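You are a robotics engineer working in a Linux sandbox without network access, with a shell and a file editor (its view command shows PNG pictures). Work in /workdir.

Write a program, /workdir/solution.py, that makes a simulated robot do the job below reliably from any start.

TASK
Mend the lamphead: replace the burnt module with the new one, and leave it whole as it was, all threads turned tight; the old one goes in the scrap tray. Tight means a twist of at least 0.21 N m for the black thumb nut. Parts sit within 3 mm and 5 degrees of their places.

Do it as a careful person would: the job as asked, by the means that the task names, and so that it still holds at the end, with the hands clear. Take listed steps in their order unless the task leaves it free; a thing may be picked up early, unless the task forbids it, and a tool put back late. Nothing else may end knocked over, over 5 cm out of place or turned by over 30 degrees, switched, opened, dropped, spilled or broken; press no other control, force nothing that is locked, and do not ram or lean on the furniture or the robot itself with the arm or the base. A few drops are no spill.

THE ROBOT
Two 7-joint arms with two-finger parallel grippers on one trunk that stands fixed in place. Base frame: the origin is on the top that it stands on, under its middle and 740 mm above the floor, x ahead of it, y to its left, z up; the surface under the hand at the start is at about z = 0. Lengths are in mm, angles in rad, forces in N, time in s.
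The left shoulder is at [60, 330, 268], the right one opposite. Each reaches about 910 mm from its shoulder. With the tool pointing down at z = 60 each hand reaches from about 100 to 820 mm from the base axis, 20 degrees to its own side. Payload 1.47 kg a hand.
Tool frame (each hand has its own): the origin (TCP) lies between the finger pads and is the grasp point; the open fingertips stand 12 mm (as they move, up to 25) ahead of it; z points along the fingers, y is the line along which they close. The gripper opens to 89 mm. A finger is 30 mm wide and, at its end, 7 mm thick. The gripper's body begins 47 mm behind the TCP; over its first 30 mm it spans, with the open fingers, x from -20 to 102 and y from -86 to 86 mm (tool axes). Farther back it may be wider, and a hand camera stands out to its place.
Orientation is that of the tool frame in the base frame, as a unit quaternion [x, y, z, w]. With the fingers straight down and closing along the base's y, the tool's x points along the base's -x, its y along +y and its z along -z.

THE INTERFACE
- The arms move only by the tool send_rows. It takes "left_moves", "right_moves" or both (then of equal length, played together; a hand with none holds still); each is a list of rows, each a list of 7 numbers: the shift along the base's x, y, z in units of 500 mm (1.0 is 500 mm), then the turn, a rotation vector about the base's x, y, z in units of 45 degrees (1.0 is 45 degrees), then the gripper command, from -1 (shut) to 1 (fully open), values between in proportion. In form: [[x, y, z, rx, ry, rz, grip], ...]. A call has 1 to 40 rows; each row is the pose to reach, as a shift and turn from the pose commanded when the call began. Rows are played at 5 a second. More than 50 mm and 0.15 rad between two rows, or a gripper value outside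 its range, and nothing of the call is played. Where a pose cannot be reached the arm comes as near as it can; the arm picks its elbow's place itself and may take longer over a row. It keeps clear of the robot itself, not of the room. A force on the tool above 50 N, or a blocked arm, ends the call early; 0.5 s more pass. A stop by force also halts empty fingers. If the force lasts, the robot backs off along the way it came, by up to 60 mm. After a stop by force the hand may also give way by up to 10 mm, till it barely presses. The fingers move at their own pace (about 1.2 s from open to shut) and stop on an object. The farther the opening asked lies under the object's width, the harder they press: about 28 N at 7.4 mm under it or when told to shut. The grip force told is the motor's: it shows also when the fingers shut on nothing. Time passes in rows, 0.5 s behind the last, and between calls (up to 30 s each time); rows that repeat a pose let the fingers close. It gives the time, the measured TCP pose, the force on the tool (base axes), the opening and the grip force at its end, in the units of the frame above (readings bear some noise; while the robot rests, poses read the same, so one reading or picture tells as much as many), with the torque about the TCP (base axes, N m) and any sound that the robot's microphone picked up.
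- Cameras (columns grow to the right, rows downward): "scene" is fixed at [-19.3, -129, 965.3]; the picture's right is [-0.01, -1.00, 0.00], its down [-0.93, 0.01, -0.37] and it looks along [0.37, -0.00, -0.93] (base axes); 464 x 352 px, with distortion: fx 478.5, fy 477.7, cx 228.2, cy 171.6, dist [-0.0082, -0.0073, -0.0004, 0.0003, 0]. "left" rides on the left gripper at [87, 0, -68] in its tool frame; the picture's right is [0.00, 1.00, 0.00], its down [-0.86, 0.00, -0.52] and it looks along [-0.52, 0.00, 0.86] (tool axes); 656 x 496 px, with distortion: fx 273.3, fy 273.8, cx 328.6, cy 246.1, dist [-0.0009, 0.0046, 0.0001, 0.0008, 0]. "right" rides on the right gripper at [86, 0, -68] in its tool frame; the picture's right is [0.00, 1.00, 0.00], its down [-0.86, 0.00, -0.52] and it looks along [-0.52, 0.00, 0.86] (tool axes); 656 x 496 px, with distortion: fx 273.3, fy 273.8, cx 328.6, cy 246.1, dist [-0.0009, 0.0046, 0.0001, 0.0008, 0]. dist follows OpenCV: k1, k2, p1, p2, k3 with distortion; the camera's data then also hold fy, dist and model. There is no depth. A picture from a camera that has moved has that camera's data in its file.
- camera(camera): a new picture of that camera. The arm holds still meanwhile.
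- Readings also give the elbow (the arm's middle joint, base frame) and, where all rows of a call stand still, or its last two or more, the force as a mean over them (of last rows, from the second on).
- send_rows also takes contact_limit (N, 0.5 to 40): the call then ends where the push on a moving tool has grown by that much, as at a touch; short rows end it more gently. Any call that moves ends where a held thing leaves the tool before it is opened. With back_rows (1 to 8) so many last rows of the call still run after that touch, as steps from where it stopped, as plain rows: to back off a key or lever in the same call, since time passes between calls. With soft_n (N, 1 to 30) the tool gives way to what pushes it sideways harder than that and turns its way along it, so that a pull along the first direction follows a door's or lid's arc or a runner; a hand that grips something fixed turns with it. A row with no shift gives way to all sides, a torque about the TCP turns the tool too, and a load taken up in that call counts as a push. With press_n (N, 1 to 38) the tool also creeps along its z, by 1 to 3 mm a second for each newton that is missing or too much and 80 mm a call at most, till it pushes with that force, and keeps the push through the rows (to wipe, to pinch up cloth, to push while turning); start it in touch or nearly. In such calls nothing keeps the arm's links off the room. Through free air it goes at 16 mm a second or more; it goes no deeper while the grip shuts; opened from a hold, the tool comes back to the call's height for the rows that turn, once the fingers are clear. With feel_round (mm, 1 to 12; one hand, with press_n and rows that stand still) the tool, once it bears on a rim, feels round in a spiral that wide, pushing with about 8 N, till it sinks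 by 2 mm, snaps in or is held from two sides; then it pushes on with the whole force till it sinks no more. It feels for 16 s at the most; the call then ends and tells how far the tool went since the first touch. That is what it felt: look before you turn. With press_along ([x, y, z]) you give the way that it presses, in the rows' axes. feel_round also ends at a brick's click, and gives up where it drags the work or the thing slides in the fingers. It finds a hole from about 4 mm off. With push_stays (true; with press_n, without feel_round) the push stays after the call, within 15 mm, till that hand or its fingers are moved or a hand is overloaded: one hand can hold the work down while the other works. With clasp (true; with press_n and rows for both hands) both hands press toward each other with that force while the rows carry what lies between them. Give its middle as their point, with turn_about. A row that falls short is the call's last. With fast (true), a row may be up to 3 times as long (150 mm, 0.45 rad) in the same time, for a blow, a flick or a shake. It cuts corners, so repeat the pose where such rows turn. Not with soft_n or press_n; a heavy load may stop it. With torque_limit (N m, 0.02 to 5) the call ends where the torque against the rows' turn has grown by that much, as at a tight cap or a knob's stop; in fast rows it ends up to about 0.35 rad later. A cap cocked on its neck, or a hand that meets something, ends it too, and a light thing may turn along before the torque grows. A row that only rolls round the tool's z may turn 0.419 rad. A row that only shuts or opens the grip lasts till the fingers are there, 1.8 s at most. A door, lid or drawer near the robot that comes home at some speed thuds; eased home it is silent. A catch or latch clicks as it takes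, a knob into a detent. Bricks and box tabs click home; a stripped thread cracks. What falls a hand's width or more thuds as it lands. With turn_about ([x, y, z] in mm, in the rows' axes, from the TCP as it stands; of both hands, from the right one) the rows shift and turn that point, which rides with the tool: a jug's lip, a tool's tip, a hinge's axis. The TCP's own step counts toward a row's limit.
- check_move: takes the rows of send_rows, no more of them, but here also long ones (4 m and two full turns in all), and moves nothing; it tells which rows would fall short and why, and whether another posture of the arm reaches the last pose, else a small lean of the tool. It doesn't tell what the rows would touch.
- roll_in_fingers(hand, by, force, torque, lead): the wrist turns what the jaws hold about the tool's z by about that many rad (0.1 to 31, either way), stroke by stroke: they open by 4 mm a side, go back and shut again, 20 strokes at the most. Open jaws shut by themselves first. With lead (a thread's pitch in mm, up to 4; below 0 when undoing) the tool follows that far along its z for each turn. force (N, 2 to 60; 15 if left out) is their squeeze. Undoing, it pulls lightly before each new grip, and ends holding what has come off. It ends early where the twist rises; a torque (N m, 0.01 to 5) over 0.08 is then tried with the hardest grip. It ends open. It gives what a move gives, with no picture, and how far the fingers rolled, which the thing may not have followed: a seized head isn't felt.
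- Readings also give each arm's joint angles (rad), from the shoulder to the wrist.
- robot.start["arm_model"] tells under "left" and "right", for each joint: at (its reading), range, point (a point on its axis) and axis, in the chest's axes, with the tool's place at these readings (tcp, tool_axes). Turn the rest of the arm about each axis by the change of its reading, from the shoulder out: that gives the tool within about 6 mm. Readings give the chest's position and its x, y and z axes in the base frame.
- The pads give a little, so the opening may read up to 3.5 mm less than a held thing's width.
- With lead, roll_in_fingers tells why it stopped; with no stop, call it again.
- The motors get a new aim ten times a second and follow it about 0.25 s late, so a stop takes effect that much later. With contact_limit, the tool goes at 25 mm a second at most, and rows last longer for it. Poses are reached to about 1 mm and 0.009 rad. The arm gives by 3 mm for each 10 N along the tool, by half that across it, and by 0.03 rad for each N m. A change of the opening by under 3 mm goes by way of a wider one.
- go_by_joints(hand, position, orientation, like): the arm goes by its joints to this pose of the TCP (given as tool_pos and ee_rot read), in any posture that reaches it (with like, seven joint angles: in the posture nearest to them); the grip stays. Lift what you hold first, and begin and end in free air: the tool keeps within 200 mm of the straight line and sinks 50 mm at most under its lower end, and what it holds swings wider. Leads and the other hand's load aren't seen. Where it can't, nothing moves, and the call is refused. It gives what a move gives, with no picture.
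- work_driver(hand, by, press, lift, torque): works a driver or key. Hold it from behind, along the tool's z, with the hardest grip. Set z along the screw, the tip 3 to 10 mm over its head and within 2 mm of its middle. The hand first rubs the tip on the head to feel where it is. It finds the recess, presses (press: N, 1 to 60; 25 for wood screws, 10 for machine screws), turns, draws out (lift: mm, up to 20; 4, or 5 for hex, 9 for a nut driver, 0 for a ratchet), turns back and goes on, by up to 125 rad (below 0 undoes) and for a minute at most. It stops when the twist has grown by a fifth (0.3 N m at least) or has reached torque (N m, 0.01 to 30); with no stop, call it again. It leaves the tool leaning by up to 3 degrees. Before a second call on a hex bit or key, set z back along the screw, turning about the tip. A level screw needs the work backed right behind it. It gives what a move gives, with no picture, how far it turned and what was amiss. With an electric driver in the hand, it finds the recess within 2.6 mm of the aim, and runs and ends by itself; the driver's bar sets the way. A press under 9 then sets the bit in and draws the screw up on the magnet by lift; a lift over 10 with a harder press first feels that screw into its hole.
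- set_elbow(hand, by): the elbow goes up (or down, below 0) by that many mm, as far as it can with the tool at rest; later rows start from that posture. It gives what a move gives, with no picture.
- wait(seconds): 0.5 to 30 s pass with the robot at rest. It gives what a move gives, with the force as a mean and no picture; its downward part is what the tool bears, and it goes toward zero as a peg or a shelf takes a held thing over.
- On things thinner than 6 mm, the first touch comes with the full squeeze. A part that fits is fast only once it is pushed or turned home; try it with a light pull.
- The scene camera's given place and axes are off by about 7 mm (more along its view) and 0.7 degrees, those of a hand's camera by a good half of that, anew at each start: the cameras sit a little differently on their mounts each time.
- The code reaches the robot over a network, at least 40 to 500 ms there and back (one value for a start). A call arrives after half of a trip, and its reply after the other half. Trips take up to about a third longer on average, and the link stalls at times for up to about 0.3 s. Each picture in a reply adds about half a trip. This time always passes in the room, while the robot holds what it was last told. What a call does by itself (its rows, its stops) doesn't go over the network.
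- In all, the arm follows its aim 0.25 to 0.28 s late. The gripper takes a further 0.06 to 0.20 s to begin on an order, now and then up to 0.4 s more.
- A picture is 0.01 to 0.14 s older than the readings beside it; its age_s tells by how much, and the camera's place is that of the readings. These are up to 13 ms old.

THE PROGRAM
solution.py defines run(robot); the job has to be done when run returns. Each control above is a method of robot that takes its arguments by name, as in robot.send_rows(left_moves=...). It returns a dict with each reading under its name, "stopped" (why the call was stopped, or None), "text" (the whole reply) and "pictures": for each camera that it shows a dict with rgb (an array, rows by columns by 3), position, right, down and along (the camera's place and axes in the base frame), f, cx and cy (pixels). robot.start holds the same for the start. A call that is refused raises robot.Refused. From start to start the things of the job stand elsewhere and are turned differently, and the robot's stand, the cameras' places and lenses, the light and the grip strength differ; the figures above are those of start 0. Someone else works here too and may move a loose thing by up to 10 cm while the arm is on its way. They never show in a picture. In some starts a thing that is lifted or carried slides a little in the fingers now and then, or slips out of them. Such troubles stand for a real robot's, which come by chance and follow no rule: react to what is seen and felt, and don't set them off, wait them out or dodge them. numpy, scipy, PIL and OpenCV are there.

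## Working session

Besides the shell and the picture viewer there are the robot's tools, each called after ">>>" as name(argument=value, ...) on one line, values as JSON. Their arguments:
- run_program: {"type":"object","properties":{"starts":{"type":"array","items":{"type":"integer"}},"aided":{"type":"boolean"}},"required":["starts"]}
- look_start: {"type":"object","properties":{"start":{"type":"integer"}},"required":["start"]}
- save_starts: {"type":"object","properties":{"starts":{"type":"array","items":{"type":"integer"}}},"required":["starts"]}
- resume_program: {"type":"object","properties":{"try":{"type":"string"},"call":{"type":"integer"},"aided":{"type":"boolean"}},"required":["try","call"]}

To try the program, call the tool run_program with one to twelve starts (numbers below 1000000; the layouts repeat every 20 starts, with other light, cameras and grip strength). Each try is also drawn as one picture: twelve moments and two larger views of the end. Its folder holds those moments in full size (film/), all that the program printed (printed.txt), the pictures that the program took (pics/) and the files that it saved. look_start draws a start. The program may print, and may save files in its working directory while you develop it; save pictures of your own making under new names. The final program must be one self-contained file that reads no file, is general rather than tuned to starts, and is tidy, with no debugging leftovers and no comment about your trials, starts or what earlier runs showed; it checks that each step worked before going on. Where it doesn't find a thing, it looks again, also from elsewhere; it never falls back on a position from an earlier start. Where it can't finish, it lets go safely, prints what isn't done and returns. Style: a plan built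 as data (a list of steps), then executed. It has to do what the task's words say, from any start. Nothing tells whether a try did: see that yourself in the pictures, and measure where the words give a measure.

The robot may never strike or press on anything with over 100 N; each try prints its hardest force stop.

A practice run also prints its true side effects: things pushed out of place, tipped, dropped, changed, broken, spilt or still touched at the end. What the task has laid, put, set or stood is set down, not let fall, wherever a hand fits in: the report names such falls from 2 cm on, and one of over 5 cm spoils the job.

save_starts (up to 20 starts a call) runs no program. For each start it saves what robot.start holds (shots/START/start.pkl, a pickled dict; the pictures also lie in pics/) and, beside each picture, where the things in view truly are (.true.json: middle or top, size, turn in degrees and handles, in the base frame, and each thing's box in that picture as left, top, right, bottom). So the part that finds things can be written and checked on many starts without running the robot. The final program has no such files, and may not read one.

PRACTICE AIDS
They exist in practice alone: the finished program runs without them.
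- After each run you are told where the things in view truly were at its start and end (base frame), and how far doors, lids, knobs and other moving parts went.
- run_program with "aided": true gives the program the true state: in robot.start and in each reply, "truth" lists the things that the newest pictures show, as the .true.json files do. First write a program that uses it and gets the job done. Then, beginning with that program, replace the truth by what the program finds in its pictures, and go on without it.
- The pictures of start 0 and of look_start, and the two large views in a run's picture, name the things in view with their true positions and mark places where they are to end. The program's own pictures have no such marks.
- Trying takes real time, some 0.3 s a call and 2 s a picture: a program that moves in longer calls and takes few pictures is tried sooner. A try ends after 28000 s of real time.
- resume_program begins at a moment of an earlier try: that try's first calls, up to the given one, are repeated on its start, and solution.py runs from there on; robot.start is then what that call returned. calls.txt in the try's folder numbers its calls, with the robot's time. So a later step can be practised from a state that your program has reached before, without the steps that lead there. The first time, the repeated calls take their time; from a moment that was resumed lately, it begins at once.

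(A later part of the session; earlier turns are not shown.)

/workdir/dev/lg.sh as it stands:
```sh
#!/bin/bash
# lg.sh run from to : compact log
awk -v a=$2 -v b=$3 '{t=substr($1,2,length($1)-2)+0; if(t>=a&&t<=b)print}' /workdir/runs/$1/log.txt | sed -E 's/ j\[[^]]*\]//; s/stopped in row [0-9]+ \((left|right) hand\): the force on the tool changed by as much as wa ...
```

>>> run_program(starts=[1,2,3,4,5,6,7,8,9,12,16,19], aided=true)

```text
start 1: the program ran to its end; ended at 326 s after 81 calls; force stops 0; side effects: none; picture: runs/016_start1/film.png
truly, at the start (base frame, mm): module middle [200.0, -6.0, 51.0], turned -90.0 degrees; module middle [200.0, -50.0, 51.0], turned -90.0 degrees; module middle [162.0, -257.0, 6.0], turned 21.0 degrees; reflector block middle [200.0, -50.0, 64.0], turned -90.0 degrees; lens plate middle [200.0, -50.0, 77.0], turned -90.0 degrees; lamp hood middle [200.0, -50.0, 84.0], turned -90.0 degrees; black thumb nut middle [200.0, 30.0, 99.0], turned -90.0 degrees; black thumb nut middle [200.0, -130.0, 99.0], turned -90.0 degrees; burnt module middle [200.0, -94.0, 51.0], turned -90.0 degrees; scrap top [320.0, 220.0, 4.0], turned -90.0 degrees; lamphead leaflet middle [404.0, -137.0, 133.0], turned -86.0 degrees; scrap tray middle [320.0, 220.0, 15.0], turned -90.0 degrees
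truly, at the end (base frame, mm): module middle [200.0, -6.0, 51.0], turned -90.0 degrees; module middle [200.0, -50.0, 51.0], turned -90.0 degrees; reflector block middle [200.0, -50.0, 64.0], turned -90.0 degrees; lens plate middle [200.0, -50.0, 77.0], turned -90.0 degrees; lamp hood middle [200.0, -50.0, 85.0], turned -90.0 degrees; black thumb nut middle [200.0, 30.0, 106.0], turned 56.0 degrees; black thumb nut middle [200.0, -130.0, 99.0], turned -90.0 degrees; burnt module middle [200.0, -94.0, 51.0], turned -90.0 degrees; scrap top [320.0, 220.0, 4.0], turned -90.0 degrees; lamphead leaflet middle [404.0, -137.0, 133.0], turned -86.0 degrees; scrap tray middle [320.0, 220.0, 15.0], turned -90.0 degrees
y to a free place for the first nut
[301] free the hands: the right hand finds no way to a free place for the first nut
[301] free the hands: the right hand finds no way to a free place for the first nut
[301] free the hands: the right hand finds no way to a free place for the first nut
[301] unscrew the first nut: the right hand finds no way to a free place for the first nut
[301] free the hands: the right hand finds no way to a free place for the first nut
[301] free the hands: the right hand finds no way to a free place for the first nut
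[301] free the hands: the right hand finds no way to a free place for the first nut
[301] unscrew the first nut: the right hand finds no way to a free place for the first nut
[301] free the hands: the right hand finds no way to a free place for the first nut
[301] free the hands: the right hand finds no way to a free place for the first nut
[301] free the hands: the right hand finds no way to a free place for the first nut
[301] unscrew the first nut: the right hand finds no way to a free place for the first nut
[301] free the hands: the right hand finds no way to a free place for the first nut
[301] free the hands: the right hand finds no way to a free place for the first nut
[301] free the hands: the right hand finds no way to a free place for the first nut
[301] unscrew the first nut: the right hand finds no way to a free place for the first nut
[301] free the hands: the right hand finds no way to a free place for the first nut
[301] free the hands: the right hand finds no way to a free place for the first nut
[301] free the hands: the right hand finds no way to a free place for the first nut
[301] unscrew the first nut: the right hand finds no way to a free place for the first nut
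[301] free the hands: the right hand finds no way to a free place for the first nut
[301] free the hands: the right hand finds no way to a free place for the first nut
[301] free the hands: the right hand finds no way to a free place for the first nut
[326] let go: the right hand finds no way aside
Not done: unscrew the first nut; unscrew the second nut; take the hood off; take the lens plate off; take the reflector off; tell which module is burnt; put the burnt module in the scrap tray; set the new module in; put the reflector back; put the lens plate back; put the hood back; screw the first nut on; screw the second nut on; check that the first nut is tight; check that the second nut is tight; look the lamphead over; move the hands clear

start 2: the program ran to its end; ended at 951 s after 414 calls; force stops 0; side effects: none; picture: runs/016_start2/film.png
truly, at the start (base frame, mm): module middle [250.0, 144.0, 51.0], turned -90.0 degrees; module middle [250.0, 100.0, 51.0], turned -90.0 degrees; module middle [352.0, -165.0, 6.0], turned 109.0 degrees; reflector block middle [250.0, 100.0, 64.0], turned -90.0 degrees; lens plate middle [250.0, 100.0, 77.0], turned -90.0 degrees; lamp hood middle [250.0, 100.0, 84.0], turned -90.0 degrees; black thumb nut middle [250.0, 180.0, 99.0], turned -90.0 degrees; black thumb nut middle [250.0, 20.0, 99.0], turned -90.0 degrees; burnt module middle [250.0, 56.0, 51.0], turned -90.0 degrees; scrap top [366.0, 32.0, 4.0], turned -112.0 degrees; lamphead leaflet middle [570.0, 45.0, 133.0], turned -94.0 degrees; scrap tray middle [366.0, 32.0, 15.0], turned -112.0 degrees
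truly, at the end (base frame, mm): module middle [250.0, 144.0, 51.0], turned -90.0 degrees; module middle [250.0, 100.0, 51.0], turned -90.0 degrees; module middle [250.0, 56.0, 51.0], turned 90.0 degrees; reflector block middle [250.0, 101.0, 64.0], turned -90.0 degrees; lens plate middle [323.0, 193.0, 13.0], turned -53.0 degrees; lamp hood middle [329.0, 243.0, 17.0], turned -42.0 degrees; black thumb nut middle [239.0, -120.0, 9.0], turned 89.0 degrees; burnt module middle [367.0, 30.0, 10.0], turned -66.0 degrees; scrap top [366.0, 31.0, 4.0], turned -112.0 degrees
left lamp (249.9,100.2,0.0 y-89.9 l0.0,0.0)
[532] take the hood off: the hood slipped out of the fingers
[552] take the lens plate off: the lens plate slipped out of the fingers
[764] put the lens plate back: the lens plate does not keep its place
[800] put the lens plate back: the lens plate does not keep its place
[831] put the lens plate back: the lens plate does not keep its place
[866] put the lens plate back: the lens plate does not keep its place
[904] put the lens plate back: the lens plate does not keep its place
[944] put the lens plate back: the lens plate does not keep its place
Not done: put the lens plate back; put the hood back; screw the first nut on; screw the second nut on; check that the first nut is tight; check that the second nut is tight; look the lamphead over; move the hands clear

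start 3: the program ran to its end; ended at 1243 s after 389 calls; force stops 1, the hardest at 50 N; side effects: none; picture: runs/016_start3/film.png
truly, at the start (base frame, mm): module middle [300.0, 94.0, 51.0], turned -90.0 degrees; module middle [300.0, 50.0, 51.0], turned -90.0 degrees; module middle [240.0, -145.0, 6.0], turned 31.0 degrees; reflector block middle [300.0, 50.0, 64.0], turned -90.0 degrees; lens plate middle [300.0, 50.0, 77.0], turned -90.0 degrees; lamp hood middle [300.0, 50.0, 84.0], turned -90.0 degrees; black thumb nut middle [300.0, 130.0, 99.0], turned -90.0 degrees; black thumb nut middle [300.0, -30.0, 99.0], turned -90.0 degrees; burnt module middle [300.0, 6.0, 51.0], turned -90.0 degrees; scrap top [403.0, 12.0, 4.0], turned 96.0 degrees; lamphead leaflet middle [579.0, 64.0, 133.0], turned -90.0 degrees; scrap tray middle [403.0, 12.0, 15.0], turned 96.0 degrees
truly, at the end (base frame, mm): module middle [300.0, 94.0, 51.0], turned -90.0 degrees; module middle [300.0, 50.0, 51.0], turned -90.0 degrees; module middle [300.0, 6.0, 51.0], turned 0.0 degrees; reflector block middle [300.0, 50.0, 64.0], turned -90.0 degrees; lens plate middle [300.0, 49.0, 77.0], turned -90.0 degrees; lamp hood middle [300.0, 49.0, 84.0], turned -90.0 degrees; black thumb nut middle [300.0, 130.0, 99.0], turned 63.0 degrees; black thumb nut middle [300.0, -30.0, 99.0], turned -125.0 degrees; burnt module middle [408.0, 12.0, 10.0], turned -42.0 degrees; scrap top [403.0, 12.0, 4.0], turned 96.0 degrees
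left lamp (300.1,49.9,0.0 y-90.1 l0.0,0.0)
[587] take the reflector off: the left hand fell short of its goal
[587] free the hands: the left hand fell short of its goal
[587] free the hands: the left hand fell short of its goal
[587] free the hands: the left hand fell short of its goal
Done: the lamphead is mended, both nuts are tight and the burnt module is in the scrap tray.

start 4: the program ran to its end; ended at 1419 s after 389 calls; force stops 0; side effects: none; picture: runs/016_start4/film.png
truly, at the start (base frame, mm): module middle [300.0, -156.0, 51.0], turned -90.0 degrees; module middle [300.0, -200.0, 51.0], turned -90.0 degrees; module middle [191.0, -178.0, 6.0], turned 131.0 degrees; reflector block middle [300.0, -200.0, 64.0], turned -90.0 degrees; lens plate middle [300.0, -200.0, 77.0], turned -90.0 degrees; lamp hood middle [300.0, -200.0, 84.0], turned -90.0 degrees; black thumb nut middle [300.0, -120.0, 99.0], turned -90.0 degrees; black thumb nut middle [300.0, -280.0, 99.0], turned -90.0 degrees; burnt module middle [300.0, -244.0, 51.0], turned -90.0 degrees; scrap top [420.0, 70.0, 4.0], turned -90.0 degrees; scrap tray middle [420.0, 70.0, 15.0], turned -90.0 degrees; lamphead leaflet middle [580.0, -278.0, 133.0], turned -105.0 degrees
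truly, at the end (base frame, mm): module middle [300.0, -156.0, 51.0], turned -90.0 degrees; module middle [300.0, -200.0, 51.0], turned -90.0 degrees; module middle [300.0, -244.0, 51.0], turned 180.0 degrees; reflector block middle [300.0, -200.0, 64.0], turned -90.0 degrees; lens plate middle [300.0, -199.0, 72.0], turned -90.0 degrees; lamp hood middle [300.0, -199.0, 84.0], turned -90.0 degrees; black thumb nut middle [300.0, -120.0, 99.0], turned -129.0 degrees; black thumb nut middle [300.0, -280.0, 99.0], turned 56.0 degrees; burnt module middle [422.0, 69.0, 10.0], turned -138.0 degrees; scrap top [420.0, 70.0, 4.0], turned -90.0 degrees; strap clamp middle [379.0, 745.0, 5.0], turned 0.0 degrees; brass thumb nut middle [280.0, 790.0, 9.0], turned -90.0 degrees; strap clamp middle [379.0, 800.0, 5.0], turned 0.0 degrees
right lamp (300.0,-199.9,0.0 y-89.9 l0.0,0.0)
[556] take the hood off: the hood slipped out of the fingers
[801] put the lens plate back: the lens plate slipped out of the fingers
[1137] screw the second nut on: the second nut has slid in the fingers
Done: the lamphead is mended, both nuts are tight and the burnt module is in the scrap tray.

start 5: the program ran to its end; ended at 586 s after 104 calls; force stops 0; side effects: none; picture: runs/016_start5/film.png
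truly, at the start (base frame, mm): module middle [200.0, -106.0, 51.0], turned -90.0 degrees; module middle [200.0, -150.0, 51.0], turned -90.0 degrees; module middle [260.0, -400.0, 6.0], turned 8.0 degrees; reflector block middle [200.0, -150.0, 64.0], turned -90.0 degrees; lens plate middle [200.0, -150.0, 77.0], turned -90.0 degrees; lamp hood middle [200.0, -150.0, 84.0], turned -90.0 degrees; black thumb nut middle [200.0, -70.0, 99.0], turned -90.0 degrees; black thumb nut middle [200.0, -230.0, 99.0], turned -90.0 degrees; burnt module middle [200.0, -194.0, 51.0], turned -90.0 degrees; scrap top [320.0, 120.0, 4.0], turned -90.0 degrees; lamphead leaflet middle [485.0, -228.0, 133.0], turned -85.0 degrees; scrap tray middle [320.0, 120.0, 15.0], turned -90.0 degrees
truly, at the end (base frame, mm): module middle [200.0, -106.0, 51.0], turned -90.0 degrees; module middle [200.0, -150.0, 51.0], turned -90.0 degrees; module middle [260.0, -400.0, 6.0], turned 8.0 degrees; reflector block middle [200.0, -150.0, 64.0], turned -90.0 degrees; lens plate middle [200.0, -150.0, 77.0], turned -90.0 degrees; lamp hood middle [200.0, -150.0, 85.0], turned -90.0 degrees; black thumb nut middle [161.0, 82.0, 9.0], turned -65.0 degrees; black thumb nut middle [200.0, -230.0, 106.0], turned -138.0 degrees; burnt module middle [200.0, -194.0, 51.0], turned -90.0 degrees; scrap top [320.0, 120.0, 4.0], turned -90.0 degrees; lamphead leaflet middle [485.0, -228.0, 133.0], turned -85.0 degrees; strap clamp middle [279.0, 795.0, 5.0], turned 0.0 degrees
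 free place for the second nut
[565] free the hands: the right hand finds no way to a free place for the second nut
[565] free the hands: the right hand finds no way to a free place for the second nut
[565] free the hands: the right hand finds no way to a free place for the second nut
[565] unscrew the second nut: the right hand finds no way to a free place for the second nut
[565] free the hands: the right hand finds no way to a free place for the second nut
[565] free the hands: the right hand finds no way to a free place for the second nut
[565] free the hands: the right hand finds no way to a free place for the second nut
[565] unscrew the second nut: the right hand finds no way to a free place for the second nut
[565] free the hands: the right hand finds no way to a free place for the second nut
[565] free the hands: the right hand finds no way to a free place for the second nut
[565] free the hands: the right hand finds no way to a free place for the second nut
[565] unscrew the second nut: the right hand finds no way to a free place for the second nut
[565] free the hands: the right hand finds no way to a free place for the second nut
[565] free the hands: the right hand finds no way to a free place for the second nut
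[565] free the hands: the right hand finds no way to a free place for the second nut
[565] unscrew the second nut: the right hand finds no way to a free place for the second nut
[565] free the hands: the right hand finds no way to a free place for the second nut
[565] free the hands: the right hand finds no way to a free place for the second nut
[565] free the hands: the right hand finds no way to a free place for the second nut
[565] unscrew the second nut: the right hand finds no way to a free place for the second nut
[565] free the hands: the right hand finds no way to a free place for the second nut
[565] free the hands: the right hand finds no way to a free place for the second nut
[565] free the hands: the right hand finds no way to a free place for the second nut
[586] let go: the right hand finds no way aside
Not done: unscrew the second nut; take the hood off; take the lens plate off; take the reflector off; tell which module is burnt; put the burnt module in the scrap tray; set the new module in; put the reflector back; put the lens plate back; put the hood back; screw the first nut on; screw the second nut on; check that the first nut is tight; check that the second nut is tight; look the lamphead over; move the hands clear

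start 6: the program ran to its end; ended at 506 s after 94 calls; force stops 0; side effects: none; picture: runs/016_start6/film.png
truly, at the start (base frame, mm): module middle [250.0, -156.0, 51.0], turned -90.0 degrees; module middle [250.0, -200.0, 51.0], turned -90.0 degrees; module middle [439.0, -316.0, 6.0], turned 57.0 degrees; reflector block middle [250.0, -200.0, 64.0], turned -90.0 degrees; lens plate middle [250.0, -200.0, 77.0], turned -90.0 degrees; lamp hood middle [250.0, -200.0, 84.0], turned -90.0 degrees; black thumb nut middle [250.0, -120.0, 99.0], turned -90.0 degrees; black thumb nut middle [250.0, -280.0, 99.0], turned -90.0 degrees; burnt module middle [250.0, -244.0, 51.0], turned -90.0 degrees; scrap top [370.0, 70.0, 4.0], turned -90.0 degrees; scrap tray middle [370.0, 70.0, 15.0], turned -90.0 degrees; lamphead leaflet middle [593.0, -252.0, 133.0], turned -90.0 degrees
truly, at the end (base frame, mm): module middle [250.0, -156.0, 51.0], turned -90.0 degrees; module middle [250.0, -200.0, 51.0], turned -90.0 degrees; module middle [439.0, -316.0, 6.0], turned 57.0 degrees; reflector block middle [250.0, -200.0, 64.0], turned -90.0 degrees; lens plate middle [250.0, -200.0, 77.0], turned -90.0 degrees; lamp hood middle [250.0, -200.0, 85.0], turned -90.0 degrees; black thumb nut middle [401.0, -179.0, 9.0], turned 75.0 degrees; black thumb nut middle [250.0, -280.0, 106.0], turned -59.0 degrees; burnt module middle [250.0, -244.0, 51.0], turned -90.0 degrees; scrap top [370.0, 70.0, 4.0], turned -90.0 degrees; lamphead leaflet middle [593.0, -252.0, 133.0], turned -90.0 degrees; strap clamp middle [329.0, 745.0, 5.0], turned 0.0 degrees; strap clamp middle [329.0, 800.0, 5.0], turned 0.0 degrees; brass thumb nut middle [230.0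, 790.0, 9.0], turned -90.0 degrees
 free place for the second nut
[482] free the hands: the right hand finds no way to a free place for the second nut
[482] free the hands: the right hand finds no way to a free place for the second nut
[482] free the hands: the right hand finds no way to a free place for the second nut
[482] unscrew the second nut: the right hand finds no way to a free place for the second nut
[482] free the hands: the right hand finds no way to a free place for the second nut
[482] free the hands: the right hand finds no way to a free place for the second nut
[482] free the hands: the right hand finds no way to a free place for the second nut
[482] unscrew the second nut: the right hand finds no way to a free place for the second nut
[482] free the hands: the right hand finds no way to a free place for the second nut
[482] free the hands: the right hand finds no way to a free place for the second nut
[482] free the hands: the right hand finds no way to a free place for the second nut
[482] unscrew the second nut: the right hand finds no way to a free place for the second nut
[482] free the hands: the right hand finds no way to a free place for the second nut
[482] free the hands: the right hand finds no way to a free place for the second nut
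[482] free the hands: the right hand finds no way to a free place for the second nut
[482] unscrew the second nut: the right hand finds no way to a free place for the second nut
[482] free the hands: the right hand finds no way to a free place for the second nut
[482] free the hands: the right hand finds no way to a free place for the second nut
[482] free the hands: the right hand finds no way to a free place for the second nut
[482] unscrew the second nut: the right hand finds no way to a free place for the second nut
[482] free the hands: the right hand finds no way to a free place for the second nut
[482] free the hands: the right hand finds no way to a free place for the second nut
[482] free the hands: the right hand finds no way to a free place for the second nut
[506] let go: the right hand finds no way aside
Not done: unscrew the second nut; take the hood off; take the lens plate off; take the reflector off; tell which module is burnt; put the burnt module in the scrap tray; set the new module in; put the reflector back; put the lens plate back; put the hood back; screw the first nut on; screw the second nut on; check that the first nut is tight; check that the second nut is tight; look the lamphead over; move the hands clear

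start 7: the program ran to its end; ended at 337 s after 78 calls; force stops 0; side effects: none; picture: runs/016_start7/film.png
truly, at the start (base frame, mm): module middle [200.0, -6.0, 51.0], turned -90.0 degrees; module middle [200.0, -50.0, 51.0], turned -90.0 degrees; module middle [260.0, -264.0, 6.0], turned -67.0 degrees; reflector block middle [200.0, -50.0, 64.0], turned -90.0 degrees; lens plate middle [200.0, -50.0, 77.0], turned -90.0 degrees; lamp hood middle [200.0, -50.0, 84.0], turned -90.0 degrees; black thumb nut middle [200.0, 30.0, 99.0], turned -90.0 degrees; black thumb nut middle [200.0, -130.0, 99.0], turned -90.0 degrees; burnt module middle [200.0, -94.0, 51.0], turned -90.0 degrees; scrap top [320.0, 220.0, 4.0], turned -90.0 degrees; lamphead leaflet middle [499.0, -95.0, 133.0], turned -77.0 degrees; scrap tray middle [320.0, 220.0, 15.0], turned -90.0 degrees
truly, at the end (base frame, mm): module middle [200.0, -6.0, 51.0], turned -90.0 degrees; module middle [200.0, -50.0, 51.0], turned -90.0 degrees; module middle [260.0, -264.0, 6.0], turned -67.0 degrees; reflector block middle [200.0, -50.0, 64.0], turned -90.0 degrees; lens plate middle [200.0, -50.0, 77.0], turned -90.0 degrees; lamp hood middle [200.0, -50.0, 85.0], turned -90.0 degrees; black thumb nut middle [200.0, 30.0, 106.0], turned 55.0 degrees; black thumb nut middle [200.0, -130.0, 99.0], turned -90.0 degrees; burnt module middle [200.0, -94.0, 51.0], turned -90.0 degrees; scrap top [320.0, 220.0, 4.0], turned -90.0 degrees; scrap tray middle [320.0, 220.0, 15.0], turned -90.0 degrees; lamphead leaflet middle [499.0, -95.0, 133.0], turned -77.0 degrees
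y to a free place for the first nut
[314] free the hands: the right hand finds no way to a free place for the first nut
[314] free the hands: the right hand finds no way to a free place for the first nut
[314] free the hands: the right hand finds no way to a free place for the first nut
[314] unscrew the first nut: the right hand finds no way to a free place for the first nut
[314] free the hands: the right hand finds no way to a free place for the first nut
[314] free the hands: the right hand finds no way to a free place for the first nut
[314] free the hands: the right hand finds no way to a free place for the first nut
[314] unscrew the first nut: the right hand finds no way to a free place for the first nut
[314] free the hands: the right hand finds no way to a free place for the first nut
[314] free the hands: the right hand finds no way to a free place for the first nut
[314] free the hands: the right hand finds no way to a free place for the first nut
[314] unscrew the first nut: the right hand finds no way to a free place for the first nut
[314] free the hands: the right hand finds no way to a free place for the first nut
[314] free the hands: the right hand finds no way to a free place for the first nut
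[314] free the hands: the right hand finds no way to a free place for the first nut
[314] unscrew the first nut: the right hand finds no way to a free place for the first nut
[314] free the hands: the right hand finds no way to a free place for the first nut
[314] free the hands: the right hand finds no way to a free place for the first nut
[314] free the hands: the right hand finds no way to a free place for the first nut
[314] unscrew the first nut: the right hand finds no way to a free place for the first nut
[314] free the hands: the right hand finds no way to a free place for the first nut
[314] free the hands: the right hand finds no way to a free place for the first nut
[314] free the hands: the right hand finds no way to a free place for the first nut
[337] let go: the right hand finds no way aside
Not done: unscrew the first nut; unscrew the second nut; take the hood off; take the lens plate off; take the reflector off; tell which module is burnt; put the burnt module in the scrap tray; set the new module in; put the reflector back; put the lens plate back; put the hood back; screw the first nut on; screw the second nut on; check that the first nut is tight; check that the second nut is tight; look the lamphead over; move the hands clear

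start 8: the program ran to its end; ended at 517 s after 91 calls; force stops 0; side effects: none; picture: runs/016_start8/film.png
truly, at the start (base frame, mm): module middle [200.0, -106.0, 51.0], turned -90.0 degrees; module middle [200.0, -150.0, 51.0], turned -90.0 degrees; module middle [296.0, -101.0, 6.0], turned 37.0 degrees; reflector block middle [200.0, -150.0, 64.0], turned -90.0 degrees; lens plate middle [200.0, -150.0, 77.0], turned -90.0 degrees; lamp hood middle [200.0, -150.0, 84.0], turned -90.0 degrees; black thumb nut middle [200.0, -70.0, 99.0], turned -90.0 degrees; black thumb nut middle [200.0, -230.0, 99.0], turned -90.0 degrees; burnt module middle [200.0, -194.0, 51.0], turned -90.0 degrees; scrap top [320.0, 120.0, 4.0], turned -90.0 degrees; lamphead leaflet middle [527.0, -86.0, 133.0], turned -89.0 degrees; scrap tray middle [320.0, 120.0, 15.0], turned -90.0 degrees
truly, at the end (base frame, mm): module middle [200.0, -106.0, 51.0], turned -90.0 degrees; module middle [200.0, -150.0, 51.0], turned -90.0 degrees; module middle [296.0, -101.0, 6.0], turned 37.0 degrees; reflector block middle [200.0, -150.0, 64.0], turned -90.0 degrees; lens plate middle [200.0, -150.0, 77.0], turned -90.0 degrees; lamp hood middle [200.0, -150.0, 85.0], turned -90.0 degrees; black thumb nut middle [340.0, -200.0, 9.0], turned 58.0 degrees; black thumb nut middle [200.0, -230.0, 106.0], turned 41.0 degrees; burnt module middle [200.0, -194.0, 51.0], turned -90.0 degrees; scrap top [320.0, 120.0, 4.0], turned -90.0 degrees; lamphead leaflet middle [527.0, -86.0, 133.0], turned -89.0 degrees; strap clamp middle [279.0, 795.0, 5.0], turned 0.0 degrees
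 free place for the second nut
[497] free the hands: the right hand finds no way to a free place for the second nut
[497] free the hands: the right hand finds no way to a free place for the second nut
[497] free the hands: the right hand finds no way to a free place for the second nut
[497] unscrew the second nut: the right hand finds no way to a free place for the second nut
[497] free the hands: the right hand finds no way to a free place for the second nut
[497] free the hands: the right hand finds no way to a free place for the second nut
[497] free the hands: the right hand finds no way to a free place for the second nut
[497] unscrew the second nut: the right hand finds no way to a free place for the second nut
[497] free the hands: the right hand finds no way to a free place for the second nut
[497] free the hands: the right hand finds no way to a free place for the second nut
[497] free the hands: the right hand finds no way to a free place for the second nut
[497] unscrew the second nut: the right hand finds no way to a free place for the second nut
[497] free the hands: the right hand finds no way to a free place for the second nut
[497] free the hands: the right hand finds no way to a free place for the second nut
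[497] free the hands: the right hand finds no way to a free place for the second nut
[497] unscrew the second nut: the right hand finds no way to a free place for the second nut
[497] free the hands: the right hand finds no way to a free place for the second nut
[497] free the hands: the right hand finds no way to a free place for the second nut
[497] free the hands: the right hand finds no way to a free place for the second nut
[497] unscrew the second nut: the right hand finds no way to a free place for the second nut
[497] free the hands: the right hand finds no way to a free place for the second nut
[497] free the hands: the right hand finds no way to a free place for the second nut
[497] free the hands: the right hand finds no way to a free place for the second nut
[516] let go: the right hand finds no way aside
Not done: unscrew the second nut; take the hood off; take the lens plate off; take the reflector off; tell which module is burnt; put the burnt module in the scrap tray; set the new module in; put the reflector back; put the lens plate back; put the hood back; screw the first nut on; screw the second nut on; check that the first nut is tight; check that the second nut is tight; look the lamphead over; move the hands clear

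start 9: the program ran to its end; ended at 1356 s after 364 calls; force stops 0; side effects: none; picture: runs/016_start9/film.png
truly, at the start (base frame, mm): module middle [300.0, -156.0, 51.0], turned -90.0 degrees; module middle [300.0, -200.0, 51.0], turned -90.0 degrees; module middle [149.0, -214.0, 6.0], turned -124.0 degrees; reflector block middle [300.0, -200.0, 64.0], turned -90.0 degrees; lens plate middle [300.0, -200.0, 77.0], turned -90.0 degrees; lamp hood middle [300.0, -200.0, 84.0], turned -90.0 degrees; black thumb nut middle [300.0, -120.0, 99.0], turned -90.0 degrees; black thumb nut middle [300.0, -280.0, 99.0], turned -90.0 degrees; burnt module middle [300.0, -244.0, 51.0], turned -90.0 degrees; scrap top [420.0, 70.0, 4.0], turned -90.0 degrees; lamphead leaflet middle [556.0, -304.0, 133.0], turned -86.0 degrees; scrap tray middle [420.0, 70.0, 15.0], turned -90.0 degrees
truly, at the end (base frame, mm): module middle [300.0, -156.0, 51.0], turned -90.0 degrees; module middle [300.0, -200.0, 51.0], turned -90.0 degrees; reflector block middle [301.0, -200.0, 64.0], turned -90.0 degrees; lens plate middle [301.0, -199.0, 77.0], turned -90.0 degrees; lamp hood middle [300.0, -200.0, 84.0], turned -90.0 degrees; black thumb nut middle [300.0, -120.0, 99.0], turned -64.0 degrees; black thumb nut middle [300.0, -280.0, 99.0], turned 47.0 degrees; burnt module middle [419.0, 67.0, 10.0], turned -134.0 degrees; scrap top [420.0, 70.0, 4.0], turned -90.0 degrees; strap clamp middle [379.0, 745.0, 5.0], turned 0.0 degrees; brass thumb nut middle [280.0, 790.0, 9.0], turned -90.0 degrees; strap clamp middle [379.0, 800.0, 5.0], turned 0.0 degrees
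right lamp (300.0,-199.9,0.0 y-89.9 l0.0,0.0)
Done: the lamphead is mended, both nuts are tight and the burnt module is in the scrap tray.

start 12: the program ran to its end; ended at 1246 s after 330 calls; force stops 0; side effects: none; picture: runs/016_start12/film.png
truly, at the start (base frame, mm): module middle [300.0, -56.0, 51.0], turned -90.0 degrees; module middle [300.0, -100.0, 51.0], turned -90.0 degrees; module middle [446.0, -295.0, 6.0], turned 158.0 degrees; reflector block middle [300.0, -100.0, 64.0], turned -90.0 degrees; lens plate middle [300.0, -100.0, 77.0], turned -90.0 degrees; lamp hood middle [300.0, -100.0, 84.0], turned -90.0 degrees; black thumb nut middle [300.0, -20.0, 99.0], turned -90.0 degrees; black thumb nut middle [300.0, -180.0, 99.0], turned -90.0 degrees; burnt module middle [300.0, -144.0, 51.0], turned -90.0 degrees; scrap top [420.0, 170.0, 4.0], turned -90.0 degrees; lamphead leaflet middle [605.0, -175.0, 133.0], turned -83.0 degrees; scrap tray middle [420.0, 170.0, 15.0], turned -90.0 degrees
truly, at the end (base frame, mm): module middle [300.0, -56.0, 51.0], turned -90.0 degrees; module middle [300.0, -100.0, 51.0], turned -90.0 degrees; module middle [300.0, -144.0, 51.0], turned -90.0 degrees; reflector block middle [300.0, -100.0, 64.0], turned -90.0 degrees; lens plate middle [301.0, -100.0, 77.0], turned -90.0 degrees; lamp hood middle [300.0, -99.0, 84.0], turned -90.0 degrees; black thumb nut middle [300.0, -20.0, 99.0], turned -115.0 degrees; black thumb nut middle [300.0, -180.0, 99.0], turned 45.0 degrees; burnt module middle [420.0, 166.0, 10.0], turned -132.0 degrees; scrap top [420.0, 170.0, 4.0], turned -90.0 degrees
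right lamp (299.9,-99.9,0.0 y-90.0 l0.0,0.0)
Done: the lamphead is mended, both nuts are tight and the burnt module is in the scrap tray.

start 16: the program ran to its end; ended at 869 s after 349 calls; force stops 3, the hardest at 65 N; side effects: none; picture: runs/016_start16/film.png
truly, at the start (base frame, mm): module middle [250.0, 44.0, 51.0], turned -90.0 degrees; module middle [250.0, 0.0, 51.0], turned -90.0 degrees; module middle [297.0, -300.0, 6.0], turned -17.0 degrees; reflector block middle [250.0, 0.0, 64.0], turned -90.0 degrees; lens plate middle [250.0, 0.0, 77.0], turned -90.0 degrees; lamp hood middle [250.0, 0.0, 84.0], turned -90.0 degrees; black thumb nut middle [250.0, 80.0, 99.0], turned -90.0 degrees; black thumb nut middle [250.0, -80.0, 99.0], turned -90.0 degrees; burnt module middle [250.0, -44.0, 51.0], turned -90.0 degrees; scrap top [370.0, 270.0, 4.0], turned -90.0 degrees; lamphead leaflet middle [581.0, -20.0, 133.0], turned -87.0 degrees; scrap tray middle [370.0, 270.0, 15.0], turned -90.0 degrees
truly, at the end (base frame, mm): module middle [250.0, 44.0, 51.0], turned -90.0 degrees; module middle [250.0, 0.0, 51.0], turned -90.0 degrees; module middle [297.0, -300.0, 6.0], turned -17.0 degrees; reflector block middle [501.0, -339.0, 6.0], turned 180.0 degrees; lens plate middle [363.0, -198.0, 7.0], turned 180.0 degrees; lamp hood middle [171.0, 103.0, 10.0], turned -108.0 degrees; black thumb nut middle [382.0, 3.0, 9.0], turned -100.0 degrees; black thumb nut middle [380.0, -101.0, 9.0], turned -105.0 degrees; burnt module middle [371.0, 270.0, 10.0], turned -132.0 degrees; scrap top [370.0, 270.0, 4.0], turned -90.0 degrees
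right lamp (250.0,0.1,0.0 y-89.9 l0.0,0.0)
[549] take the hood off: the hood slipped out of the fingers
[644] put the burnt module in the scrap tray: the burnt module is not to be seen in the tray
[668] put the burnt module in the scrap tray: the burnt module is nowhere to be seen
[743] put the burnt module in the scrap tray: the left hand was stopped: stopped in row 18 (left hand): the force on the tool passed its limit at 65 N (the readings are from after the stop); the commanded pose is now the measured one
[795] put the burnt module in the scrap tray: the left hand was stopped: stopped in row 9 (left hand): the force on the tool passed its limit at 54 N (the readings are from after the stop); the commanded pose is now the measured one
[817] put the burnt module in the scrap tray: neither hand can get at the burnt module
[862] put the burnt module in the scrap tray: the left hand was stopped: stopped in row 17 (left hand): the force on the tool passed its limit at 64 N (the readings are from after the stop); the commanded pose is now the measured one
Not done: put the burnt module in the scrap tray; set the new module in; put the reflector back; put the lens plate back; put the hood back; screw the first nut on; screw the second nut on; check that the first nut is tight; check that the second nut is tight; look the lamphead over; move the hands clear

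start 19: the program ran to its end; ended at 1162 s after 317 calls; force stops 0; side effects: none; picture: runs/016_start19/film.png
truly, at the start (base frame, mm): module middle [300.0, -206.0, 51.0], turned -90.0 degrees; module middle [300.0, -250.0, 51.0], turned -90.0 degrees; module middle [422.0, -394.0, 6.0], turned -142.0 degrees; reflector block middle [300.0, -250.0, 64.0], turned -90.0 degrees; lens plate middle [300.0, -250.0, 77.0], turned -90.0 degrees; lamp hood middle [300.0, -250.0, 84.0], turned -90.0 degrees; black thumb nut middle [300.0, -170.0, 99.0], turned -90.0 degrees; black thumb nut middle [300.0, -330.0, 99.0], turned -90.0 degrees; burnt module middle [300.0, -294.0, 51.0], turned -90.0 degrees; scrap top [420.0, 20.0, 4.0], turned -90.0 degrees; scrap tray middle [420.0, 20.0, 15.0], turned -90.0 degrees; lamphead leaflet middle [629.0, -327.0, 133.0], turned -84.0 degrees
truly, at the end (base frame, mm): module middle [300.0, -206.0, 51.0], turned -90.0 degrees; module middle [300.0, -250.0, 51.0], turned -90.0 degrees; module middle [300.0, -294.0, 51.0], turned -90.0 degrees; reflector block middle [301.0, -250.0, 64.0], turned -90.0 degrees; lens plate middle [300.0, -250.0, 77.0], turned -90.0 degrees; lamp hood middle [300.0, -249.0, 84.0], turned -90.0 degrees; black thumb nut middle [300.0, -170.0, 99.0], turned 166.0 degrees; black thumb nut middle [300.0, -330.0, 99.0], turned 40.0 degrees; burnt module middle [417.0, 15.0, 10.0], turned -134.0 degrees; scrap top [420.0, 20.0, 4.0], turned -90.0 degrees; strap clamp middle [379.0, 695.0, 5.0], turned 0.0 degrees; brass thumb nut middle [280.0, 740.0, 9.0], turned -90.0 degrees; strap clamp middle [379.0, 750.0, 5.0], turned 0.0 degrees; brass thumb nut middle [280.0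, 805.0, 9.0], turned -90.0 degrees
right lamp (300.0,-249.9,0.0 y-90.0 l0.0,0.0)
[90] unscrew the first nut: the right hand fell short of its goal
[90] free the hands: the right hand fell short of its goal
Done: the lamphead is mended, both nuts are tight and the burnt module is in the scrap tray.
```

```bash
cd /workdir; for s in 2 4 16; do echo "--- $s"; grep -n -B3 -A2 "slipped out" runs/016_start$s/log.txt | sed -E 's/ j\[[^]]*\]//; s/ l-?0\.0,-?0\.0//g' | cut -c1-330; done
```

```text
--- 2
98-[528] move left (249.9,100.2,102.0 y90.1) -> None  @(250.9,100.1,102.5 y89.9 l-0.2,-0.0) op71.5 F[0.4, -0.4, -0.1]
99-[530] set_fingers left 0 -> None  @(250.7,100.3,102.4 y90.0 l-0.2,-0.0) op56.1 F[0.3, -0.3, 0.5]
100-[532] move left (250.7,100.3,135.4 y90.0 l-0.2,-0.0) -> None  @(251.3,99.4,136.1 y90.0 l-0.2,-0.0) op56.1 F[-0.1, 0.9, -0.8]
101:[532] !!!!! take the hood off the hood slipped out of the fingers
102-[532]    slip at (317.6,235.1,116.1 y136.0 l0.1,-0.3) 11.6 time_s: 535.2 | left_tool_pos: [317.6, 235.1, 116.1] | left_ee_rot: [0.927, -0.375, -0.003, 0.0] | left_ft_force: [-0.2, 0.0, -1.0] | left_wrist_torque: [-0.02, -0.02, 0.0] | left_opening: 11.6 | left_grip_force: 1.4 | left_joint angles: [0.429, -0.515, -0.084, 2.862
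103-[532]    lost hood (317.6,235.1,92.7 y-44.0 l-0.3,0.3)
--
119-[552]   no way left (139.9,-141.2,24.2 y90.0 l-0.3,-0.2) 13 left hand would fall short: row 13 (row 13: the arm would meet the other arm; short by 307.0 mm and 0.0 rad; another posture of the arm reaches the last pose)
120-[552]   no way left (139.9,-141.2,24.2 y90.0 l-0.3,-0.2) 16 left hand would fall short: row 16 (row 16: the arm would meet the other arm; short by 312.0 mm and 0.0 rad; another posture of the arm reaches the last pose)
121-[552]   no way left (139.9,-141.2,24.2 y90.0 l-0.3,-0.2) 19 left hand would fall short: row 19 (row 19: the arm would meet the other arm; short by 310.0 mm and 0.0 rad; another posture of the arm reaches the last pose)
122:[552] !!!!! take the lens plate off the lens plate slipped out of the fingers
123-[552]    slip at (297.5,212.8,143.6 y112.8 l0.1,0.2) 14.4 time_s: 555.5 | left_tool_pos: [297.5, 212.8, 143.6] | left_ee_rot: [0.833, -0.553, 0.001, 0.002] | left_ft_force: [0.3, 0.4, -0.3] | left_wrist_torque: [0.01, 0.03, 0.0] | left_opening: 14.4 | left_grip_force: 0.8 | left_joint angles: [0.55, -0.639, -0.098, 2.852, -0
124-[552]    lost lens plate (297.1,213.7,119.4 y-67.2 l-0.5,-0.4)
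--- 4
93-[556] look right 22 (179.1,-20.5,447.3 y-119.8 l0.1,0.1) lamp hood[179.0, -20.0, 424.0]y-120.0t0
94-[556] refine [view22] purple (179.3,-20.3,424.6 y-119.8 l-0.1,0.3) . -> [(179.3,-20.1,418.8 y-119.8 l-0.1,0.2) 1.00] 
95-[556] check_hold . right -> 5.92  hold(-0.4,-0.1,-28.5 y0.1 l-0.1,0.1)
96:[556] !!!!! take the hood off the hood slipped out of the fingers
97-[556]    slip at (180.9,-20.4,64.9 y-119.8 l0.1,0.1) 12.6 time_s: 580.8 | left_tool_pos: [329.8, 599.8, 380.3] | left_ee_rot: [0.708, 0.706, 0.001, -0.001] | left_ft_force: [-0.5, -0.2, -0.3] | left_wrist_torque: [-0.03, 0.02, -0.01] | left_opening: 88.7 | left_grip_force: 0.1 | left_joint angles: [-0.541, -0.321, -0.195, 1.9
98-[556]    lost hood (181.1,-20.0,36.4 y-119.8 l-0.1,0.2)
--
232-[798] refine [view39] glass (320.9,-520.2,-0.0 y150.1) . -> [(320.7,-520.0,-0.4 y150.1 l0.0,0.1) 1.00] 
233-[798] check_hold . right -> 0.67  hold(1.0,-0.0,-25.6 y0.0 l-0.2,-0.0)
234-[801] move right (321.5,-520.4,37.3 y150.1 l0.2,0.2) -> None  @(320.9,-520.4,37.1 y150.0 l0.2,0.2) op50.1 F[-0.7, 0.0, -1.0]
235:[801] !!!!! put the lens plate back the lens plate slipped out of the fingers
236-[801]    slip at (306.6,-314.1,144.9 y-133.0 l-0.0,-0.1) 6.4 time_s: 805.3 | left_tool_pos: [329.6, 600.0, 380.3] | left_ee_rot: [0.708, 0.706, 0.001, -0.001] | left_ft_force: [0.2, -0.3, 1.0] | left_wrist_torque: [0.01, 0.02, 0.07] | left_opening: 88.7 | left_grip_force: 0.0 | left_joint angles: [-0.541, -0.321, -0.195, 1.9
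237-[801]    lost lens plate (305.9,-314.8,119.3 y-133.0 l-0.2,-0.1)
--- 16
101-[545] move right (250.0,0.1,102.0 y-89.9) -> None  @(250.5,1.8,102.2 y-89.8 l-0.2,0.0) op71.9 F[-0.2, 0.4, -0.3]
102-[547] set_fingers right 0 -> None  @(250.5,1.8,102.6 y-89.9 l-0.2,0.0) op56.1 F[0.0, 0.9, -0.2]
103-[549] move right (250.5,1.8,135.6 y-89.9 l-0.2,0.0) -> None  @(250.0,1.0,134.6 y-89.8 l-0.2,0.0) op56.1 F[-0.3, -0.7, -0.2]
104:[549] !!!!! take the hood off the hood slipped out of the fingers
105-[549]    slip at (161.4,127.7,105.2 y-113.5 l-0.4,-0.6) 0.0 time_s: 552.1 | left_tool_pos: [331.0, 598.7, 378.7] | left_ee_rot: [0.709, 0.705, 0.004, 0.0] | left_ft_force: [0.8, -0.8, 0.2] | left_wrist_torque: [0.04, 0.02, 0.01] | left_opening: 88.9 | left_grip_force: 0.0 | left_joint angles: [-0.482, -0.328, -0.239, 1.932, 
106-[549]    lost hood (160.5,125.9,81.6 y-113.5 l-0.2,-0.6)
```

```bash
cd /workdir && dev/lg.sh 016_start4 801 835 230 | grep -v "no way\|move.*None\|slip at\|lost" | head -24; echo; dev/lg.sh 016_start2 552 575 230 | grep -v "no way\|move.*None\|slip at\|lost" | head -14;  echo; dev/lg.sh 016_start16 549 572 230 | grep -v "no way\|move.*None\|slip at\|lost" | head -12
```

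```text
[801] !!!!! put the lens plate back the lens plate slipped out of the fingers
[801] ===== free the hands
[808] ===== put the lens plate back
[810] look 40 (312.3,-331,150.3 y-133.2 l0,0.1) lens plate[349, -372, 7]y-157.0t180
[810] search [view40] glass (305.9,-314.8,0.0 y-133.0) 130 . -> [(352.6,-372.1,0.0 y-158.9) 0.86] 
[810] refine [view40] glass (352.6,-372.1,0.0 y-158.9) . 10 False -> [(351.3,-372.9,0.0 y-157.3) 0.95] 
[810] sight . lens plate view40 130 -> True 
[815] look 41 (331.1,-389.3,150.1 y-141.5 l-0.1,0.0) lens plate[349, -372, 7]y-157.0t180
[815] search [view41] glass (351.3,-372.9,0.0 y-157.3) 130 . -> [(347.9,-374.3,0.0 y-157.7) 0.98] 
[815] refine [view41] glass (347.9,-374.3,0.0 y-157.7) . 10 False -> [(349.7,-372.3,0.0 y-157.2) 0.81] 
[815] sight . lens plate view41 130 -> True 
[831] look 42 (339.8,-376.3,68.3 y-157.0 l0.3,25.8) lens plate[349, -372, 7]y-157.0t180
[831] search [view42] glass (349.7,-372.3,0.0 y-157.2) 110 . -> [(348.3,-373.6,0.0 y-157.5) 0.95] 
[831] refine [view42] glass (348.3,-373.6,0.0 y-157.5) . 10 False -> [(350.7,-371.7,0.0 y-157.2) 0.93] 
[831] sight . lens plate view42 110 -> True 

[552] !!!!! take the lens plate off the lens plate slipped out of the fingers
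[552] ===== free the hands
[558] ===== take the lens plate off
[559] look 23 (293.5,233,149.9 y112.7 l0.2,-0.0) lens plate[358, 221, 32]y-65.0t173 lamp hood[337, 251, 16]y-38.0t7 nut[388, 204, 9]y106.0t2
[559] search [view23] glass (297.1,213.7,0.0 y-67.2) 130 . -> [(369.7,264.4,0.0 y-46.1) 0.35] 
[559] sight . lens plate view23 130 -> False 
[564] look 24 (324.9,221.9,188.7 y23.2 l-0.1,0.0) lens plate[358, 221, 32]y-65.0t173 lamp hood[337, 251, 16]y-38.0t7 nut[388, 204, 9]y106.0t2
[564] search [view24] glass (297.1,213.7,0.0 y-67.2) 200 . -> [(421.7,206.4,0.0 y-97.4) 0.34] 
[564] sight . lens plate view24 200 -> False 
[573] look 25 (293.9,186.6,251.5 y-108.8 l-0,0.2) lens plate[358, 221, 32]y-65.0t173 lamp hood[337, 251, 16]y-38.0t7 nut[388, 204, 9]y106.0t2
[573] search [view25] glass (297.1,213.7,0.0 y-67.2) 280 . -> [(359.7,194.4,0.0 y-54.7) 0.34] 
[573] sight . lens plate view25 280 -> False 

[549] !!!!! take the hood off the hood slipped out of the fingers
[549] ===== free the hands
[554] set_fingers 40 -> None  @(163.4,128.5,106.5 y-113.6 l-0.4,-0.4) op39.9 F[0, 0.3, -0.1]
[556] ===== take the hood off
[558] look 22 (180,102.4,150.4 y-116.9 l0.1,-0.2) lamp hood[171, 103, 10]y-108.0t9
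[558] search [view22] purple (160.5,125.9,0.0 y-113.5) 130 . -> [(170.5,101.9,0.0 y-109.4) 0.91] 
[558] refine [view22] purple (170.5,101.9,0.0 y-109.4) . 10 False -> [(170.9,104,0.0 y-107.6) 0.87] 
[558] sight . hood view22 130 -> True 
[558] ===== take the lens plate off
[567] set_fingers 0 -> None  @(250.9,-0.8,95.2 y-89.9 l0.2,-0.0) op49.8 F[-3.7, 0.2, -0.6]
```

```bash
cd /workdir && for s in 2 3 4 9 12 16 19; do echo "--- $s"; grep -h "check_hold\|=====" runs/016_start$s/log.txt | sed -E 's/check_hold . (left|right) -> //; s/ hold\(/ (/; s/ y-?[0-9.]+ l/ l/' | awk '/=====/{n=$3" "$5" "$6;next}{printf "%s %s %s %s %s| ", (n!=p? "\n"n":":""), $1,$2,$3,$4; p=n}'; echo; done | cut -c1-260
```

```text
--- 2

take reflector off: [599] 1.94 (-0.3,-0.1,-24.7 l0.0,-0.5)| 
set new module: [644] 0.15 (0.5,0.0,-27.9 l-0.1,-0.1)|  [650] 0.32 (0.2,-0.0,-27.9 l-0.1,-0.1)| 
put reflector back: [677] 0.76 (-0.5,-0.1,-26.1 l0.2,-0.3)|  [683] 3.37 (-2.7,-0.1,-25.9 l0.2,0.4)|  [693] 1.10 (-3.4,-0.0,-25.7 l0.2,0.6)|  [703] 1.22 (-4.0,-0.1,-25.7 l0.2,1.0)| 
--- 3

take hood off: [533] 0.47 (1.3,-0.0,-23.7 l0.1,0.1)| 
take lens plate: [556] 1.18 (0.2,0.0,-25.7 l0.2,0.4)| 
take reflector off: [583] 1.83 (0.4,-0.0,-24.1 l-0.3,-0.6)| 
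set new module: [629] 0.07 (0.1,0.0,-28.0 l0.1,0.1)|  [634] 0.85 (1.0,-0.0,-28.0 l0.1,0.1)| 
put reflector back: [686] 2.59 (45.2,-0.5,-25.8 l0.1,-0.3)|  [694] 1.28 (45.8,-0.7,-26.0 l0.1,-0.6)|  [720] 1.08 (-0.2,-0.1,-24.8 l-0.2,0.6)|  [725] 0.27 (-0.3,-0.1,-24.7 l-0.2,0.6)| 
put lens plate: [749] 1.14 (0.3,0.1,-25.9 l-0.3,-0.2)|  [755] 2.30 (-0.1,-0.0,-24.5 l-0.4,-0.7)| 
put hood back: [780] 0.18 (0.5,-0.1,-23.7 l0.3,-0.2)|  [785] 0.13 (0.6,-0.1,-23.6 l0.3,-0.2)| 
screw first nut: [812] 0.73 (0.0,-0.0,-27.5 l0.2,0.3)|  [817] 0.42 (-0.4,0.0,-27.5 l0.2,0.3)| 
screw second nut: [1000] 0.26 (0.4,-0.0,-27.0 l0.3,-0.2)|  [1006] 0.47 (-0.1,0.0,-27.0 l0.3,-0.2)| 
--- 4

take hood off: [556] 5.92 (-0.4,-0.1,-28.5 l-0.1,0.1)| 
take lens plate: [611] 3.78 (-0.1,-0.0,-27.1 l-0.2,-0.3)| 
take reflector off: [640] 0.88 (-0.3,0.0,-24.2 l-0.1,0.2)| 
set new module: [699] 0.09 (0.0,-0.0,-27.9 l-0.3,0.2)|  [706] 0.59 (-0.6,-0.0,-27.9 l-0.3,0.2)| 
put reflector back: [757] 1.01 (-0.6,-0.1,-24.2 l-0.2,0.1)|  [765] 0.30 (-0.6,-0.1,-24.0 l-0.1,0.1)| 
put lens plate: [798] 0.67 (1.0,-0.0,-25.6 l-0.2,-0.0)|  [839] 5.96 (1.4,-0.0,-24.1 l0.0,-26.3)|  [845] 0.91 (1.3,-0.1,-23.7 l-0.1,-26.2)|  [866] 6.22 (-3.9,-0.0,-19.4 l0.0,0.1)|  [874] 0.75 (-4.2,-0.0,-18.8 l0.1,0.2)| 
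put hood back: [905] 0.18 (0.4,-0.0,-23.6 l-0.1,0.2)|  [912] 0.19 (0.5,-0.0,-23.6 l-0.1,0.2)| 
screw first nut: [941] 0.35 (0.3,0.0,-27.3 l-0.3,0.1)|  [947] 0.16 (0.2,0.0,-27.3 l-0.3,0.1)| 
screw second nut: [1130] 0.89 (0.7,-0.0,-27.1 l-0.1,0.3)|  [1137] 2.90 (3.6,0.0,-27.1 l-0.1,0.3)|  [1162] 0.23 (0.8,0.0,-28.0 l0.2,-0.3)|  [1169] 0.20 (0.6,0.0,-28.0 l0.2,-0.3)| 
--- 9

take hood off: [575] 0.72 (0.9,0.0,-22.6 l-0.2,0.0)| 
take lens plate: [603] 0.78 (1.5,0.1,-23.9 l-0.2,-0.1)| 
take reflector off: [636] 0.47 (0.7,0.0,-25.1 l0.0,-0.3)| 
set new module: [704] 0.74 (-2.1,0.0,-29.6 l-0.3,14.3)|  [731] 0.05 (-0.7,-0.0,-28.1 l0.2,0.0)|  [737] 0.14 (-0.8,-0.0,-28.1 l0.2,0.0)| 
put reflector back: [771] 0.45 (-0.0,0.1,-24.5 l0.0,0.0)|  [779] 0.42 (-0.2,0.0,-24.3 l0.0,0.0)| 
put lens plate: [811] 0.27 (-0.9,0.1,-24.1 l0.1,0.1)|  [819] 0.52 (-1.2,0.1,-23.7 l0.1,0.2)| 
put hood back: [850] 0.58 (-0.3,0.0,-22.9 l-0.2,-0.2)|  [858] 0.19 (-0.3,0.0,-22.9 l-0.2,-0.2)| 
screw first nut: [897] 0.65 (1.6,0.0,-27.8 l-0.0,0.0)|  [904] 0.38 (1.2,0.0,-27.8 l-0.0,0.0)| 
screw second nut: [1103] 0.82 (0.7,0.0,-28.2 l0.3,0.1)|  [1109] 0.29 (0.4,0.0,-28.2 l0.3,0.1)| 
--- 12

take hood off: [544] 0.41 (-0.1,0.0,-22.6 l0.1,-0.3)| 
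take lens plate: [567] 0.64 (0.0,0.1,-24.7 l0.0,-0.0)| 
take reflector off: [596] 0.26 (-0.0,-0.0,-25.5 l0.0,-0.0)| 
set new module: [649] 0.45 (0.0,-0.0,-27.9 l0.0,-0.2)|  [656] 0.33 (-0.3,-0.0,-27.9 l0.0,-0.2)| 
put reflector back: [692] 0.42 (-0.8,0.0,-24.8 l-0.1,0.3)|  [699] 0.89 (-1.0,-0.1,-24.4 l-0.1,0.5)| 
put lens plate: [728] 0.65 (0.4,0.1,-23.7 l0.2,-0.3)|  [736] 0.79 (0.2,0.0,-23.2 l0.3,-0.2)| 
put hood back: [765] 0.24 (0.8,0.0,-24.0 l-0.1,-0.1)|  [771] 0.14 (0.8,0.0,-24.0 l-0.1,-0.2)| 
screw first nut: [791] 0.46 (0.6,0.0,-27.4 l0.1,-0.0)|  [796] 0.12 (0.5,0.0,-27.4 l0.1,-0.0)| 
screw second nut: [986] 0.20 (-1.0,0.0,-27.2 l-0.1,0.1)|  [992] 0.06 (-1.1,0.0,-27.2 l-0.1,0.1)| 
--- 16

take lens plate: [574] 0.36 (-0.7,0.1,-25.0 l-0.1,0.0)| 
take reflector off: [601] 1.48 (0.3,0.1,-24.8 l0.1,0.4)| 
--- 19

take hood off: [524] 0.45 (0.4,0.0,-23.1 l0.2,-0.0)| 
take lens plate: [552] 4.55 (0.3,-0.1,-28.4 l-0.1,-0.4)| 
take reflector off: [576] 0.63 (-0.1,0.0,-25.0 l0.1,0.1)| 
set new module: [627] 0.32 (0.4,-0.0,-28.1 l-0.0,0.0)|  [632] 0.16 (0.2,-0.0,-28.1 l-0.0,-0.0)| 
put reflector back: [656] 1.04 (-0.1,-0.0,-25.0 l-0.2,0.2)|  [663] 4.92 (-0.3,-0.1,-29.6 l-0.2,0.3)| 
put lens plate: [684] 0.90 (0.2,-0.1,-23.8 l-0.3,-0.1)|  [690] 1.20 (-0.2,-0.0,-23.1 l-0.3,0.1)| 
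put hood back: [712] 0.85 (-0.6,-0.0,-22.3 l-0.2,-0.0)|  [719] 0.54 (-0.5,-0.0,-22.2 l-0.2,-0.0)| 
screw first nut: [737] 0.15 (0.5,0.0,-27.9 l0.3,-0.2)|  [741] 0.08 (0.4,0.0,-27.9 l0.3,-0.2)| 
screw second nut: [926] 0.09 (-0.7,0.0,-27.3 l-0.0,0.0)|  [931] 0.30 (-0.4,0.0,-27.3 l-0.0,-0.0)| 
```

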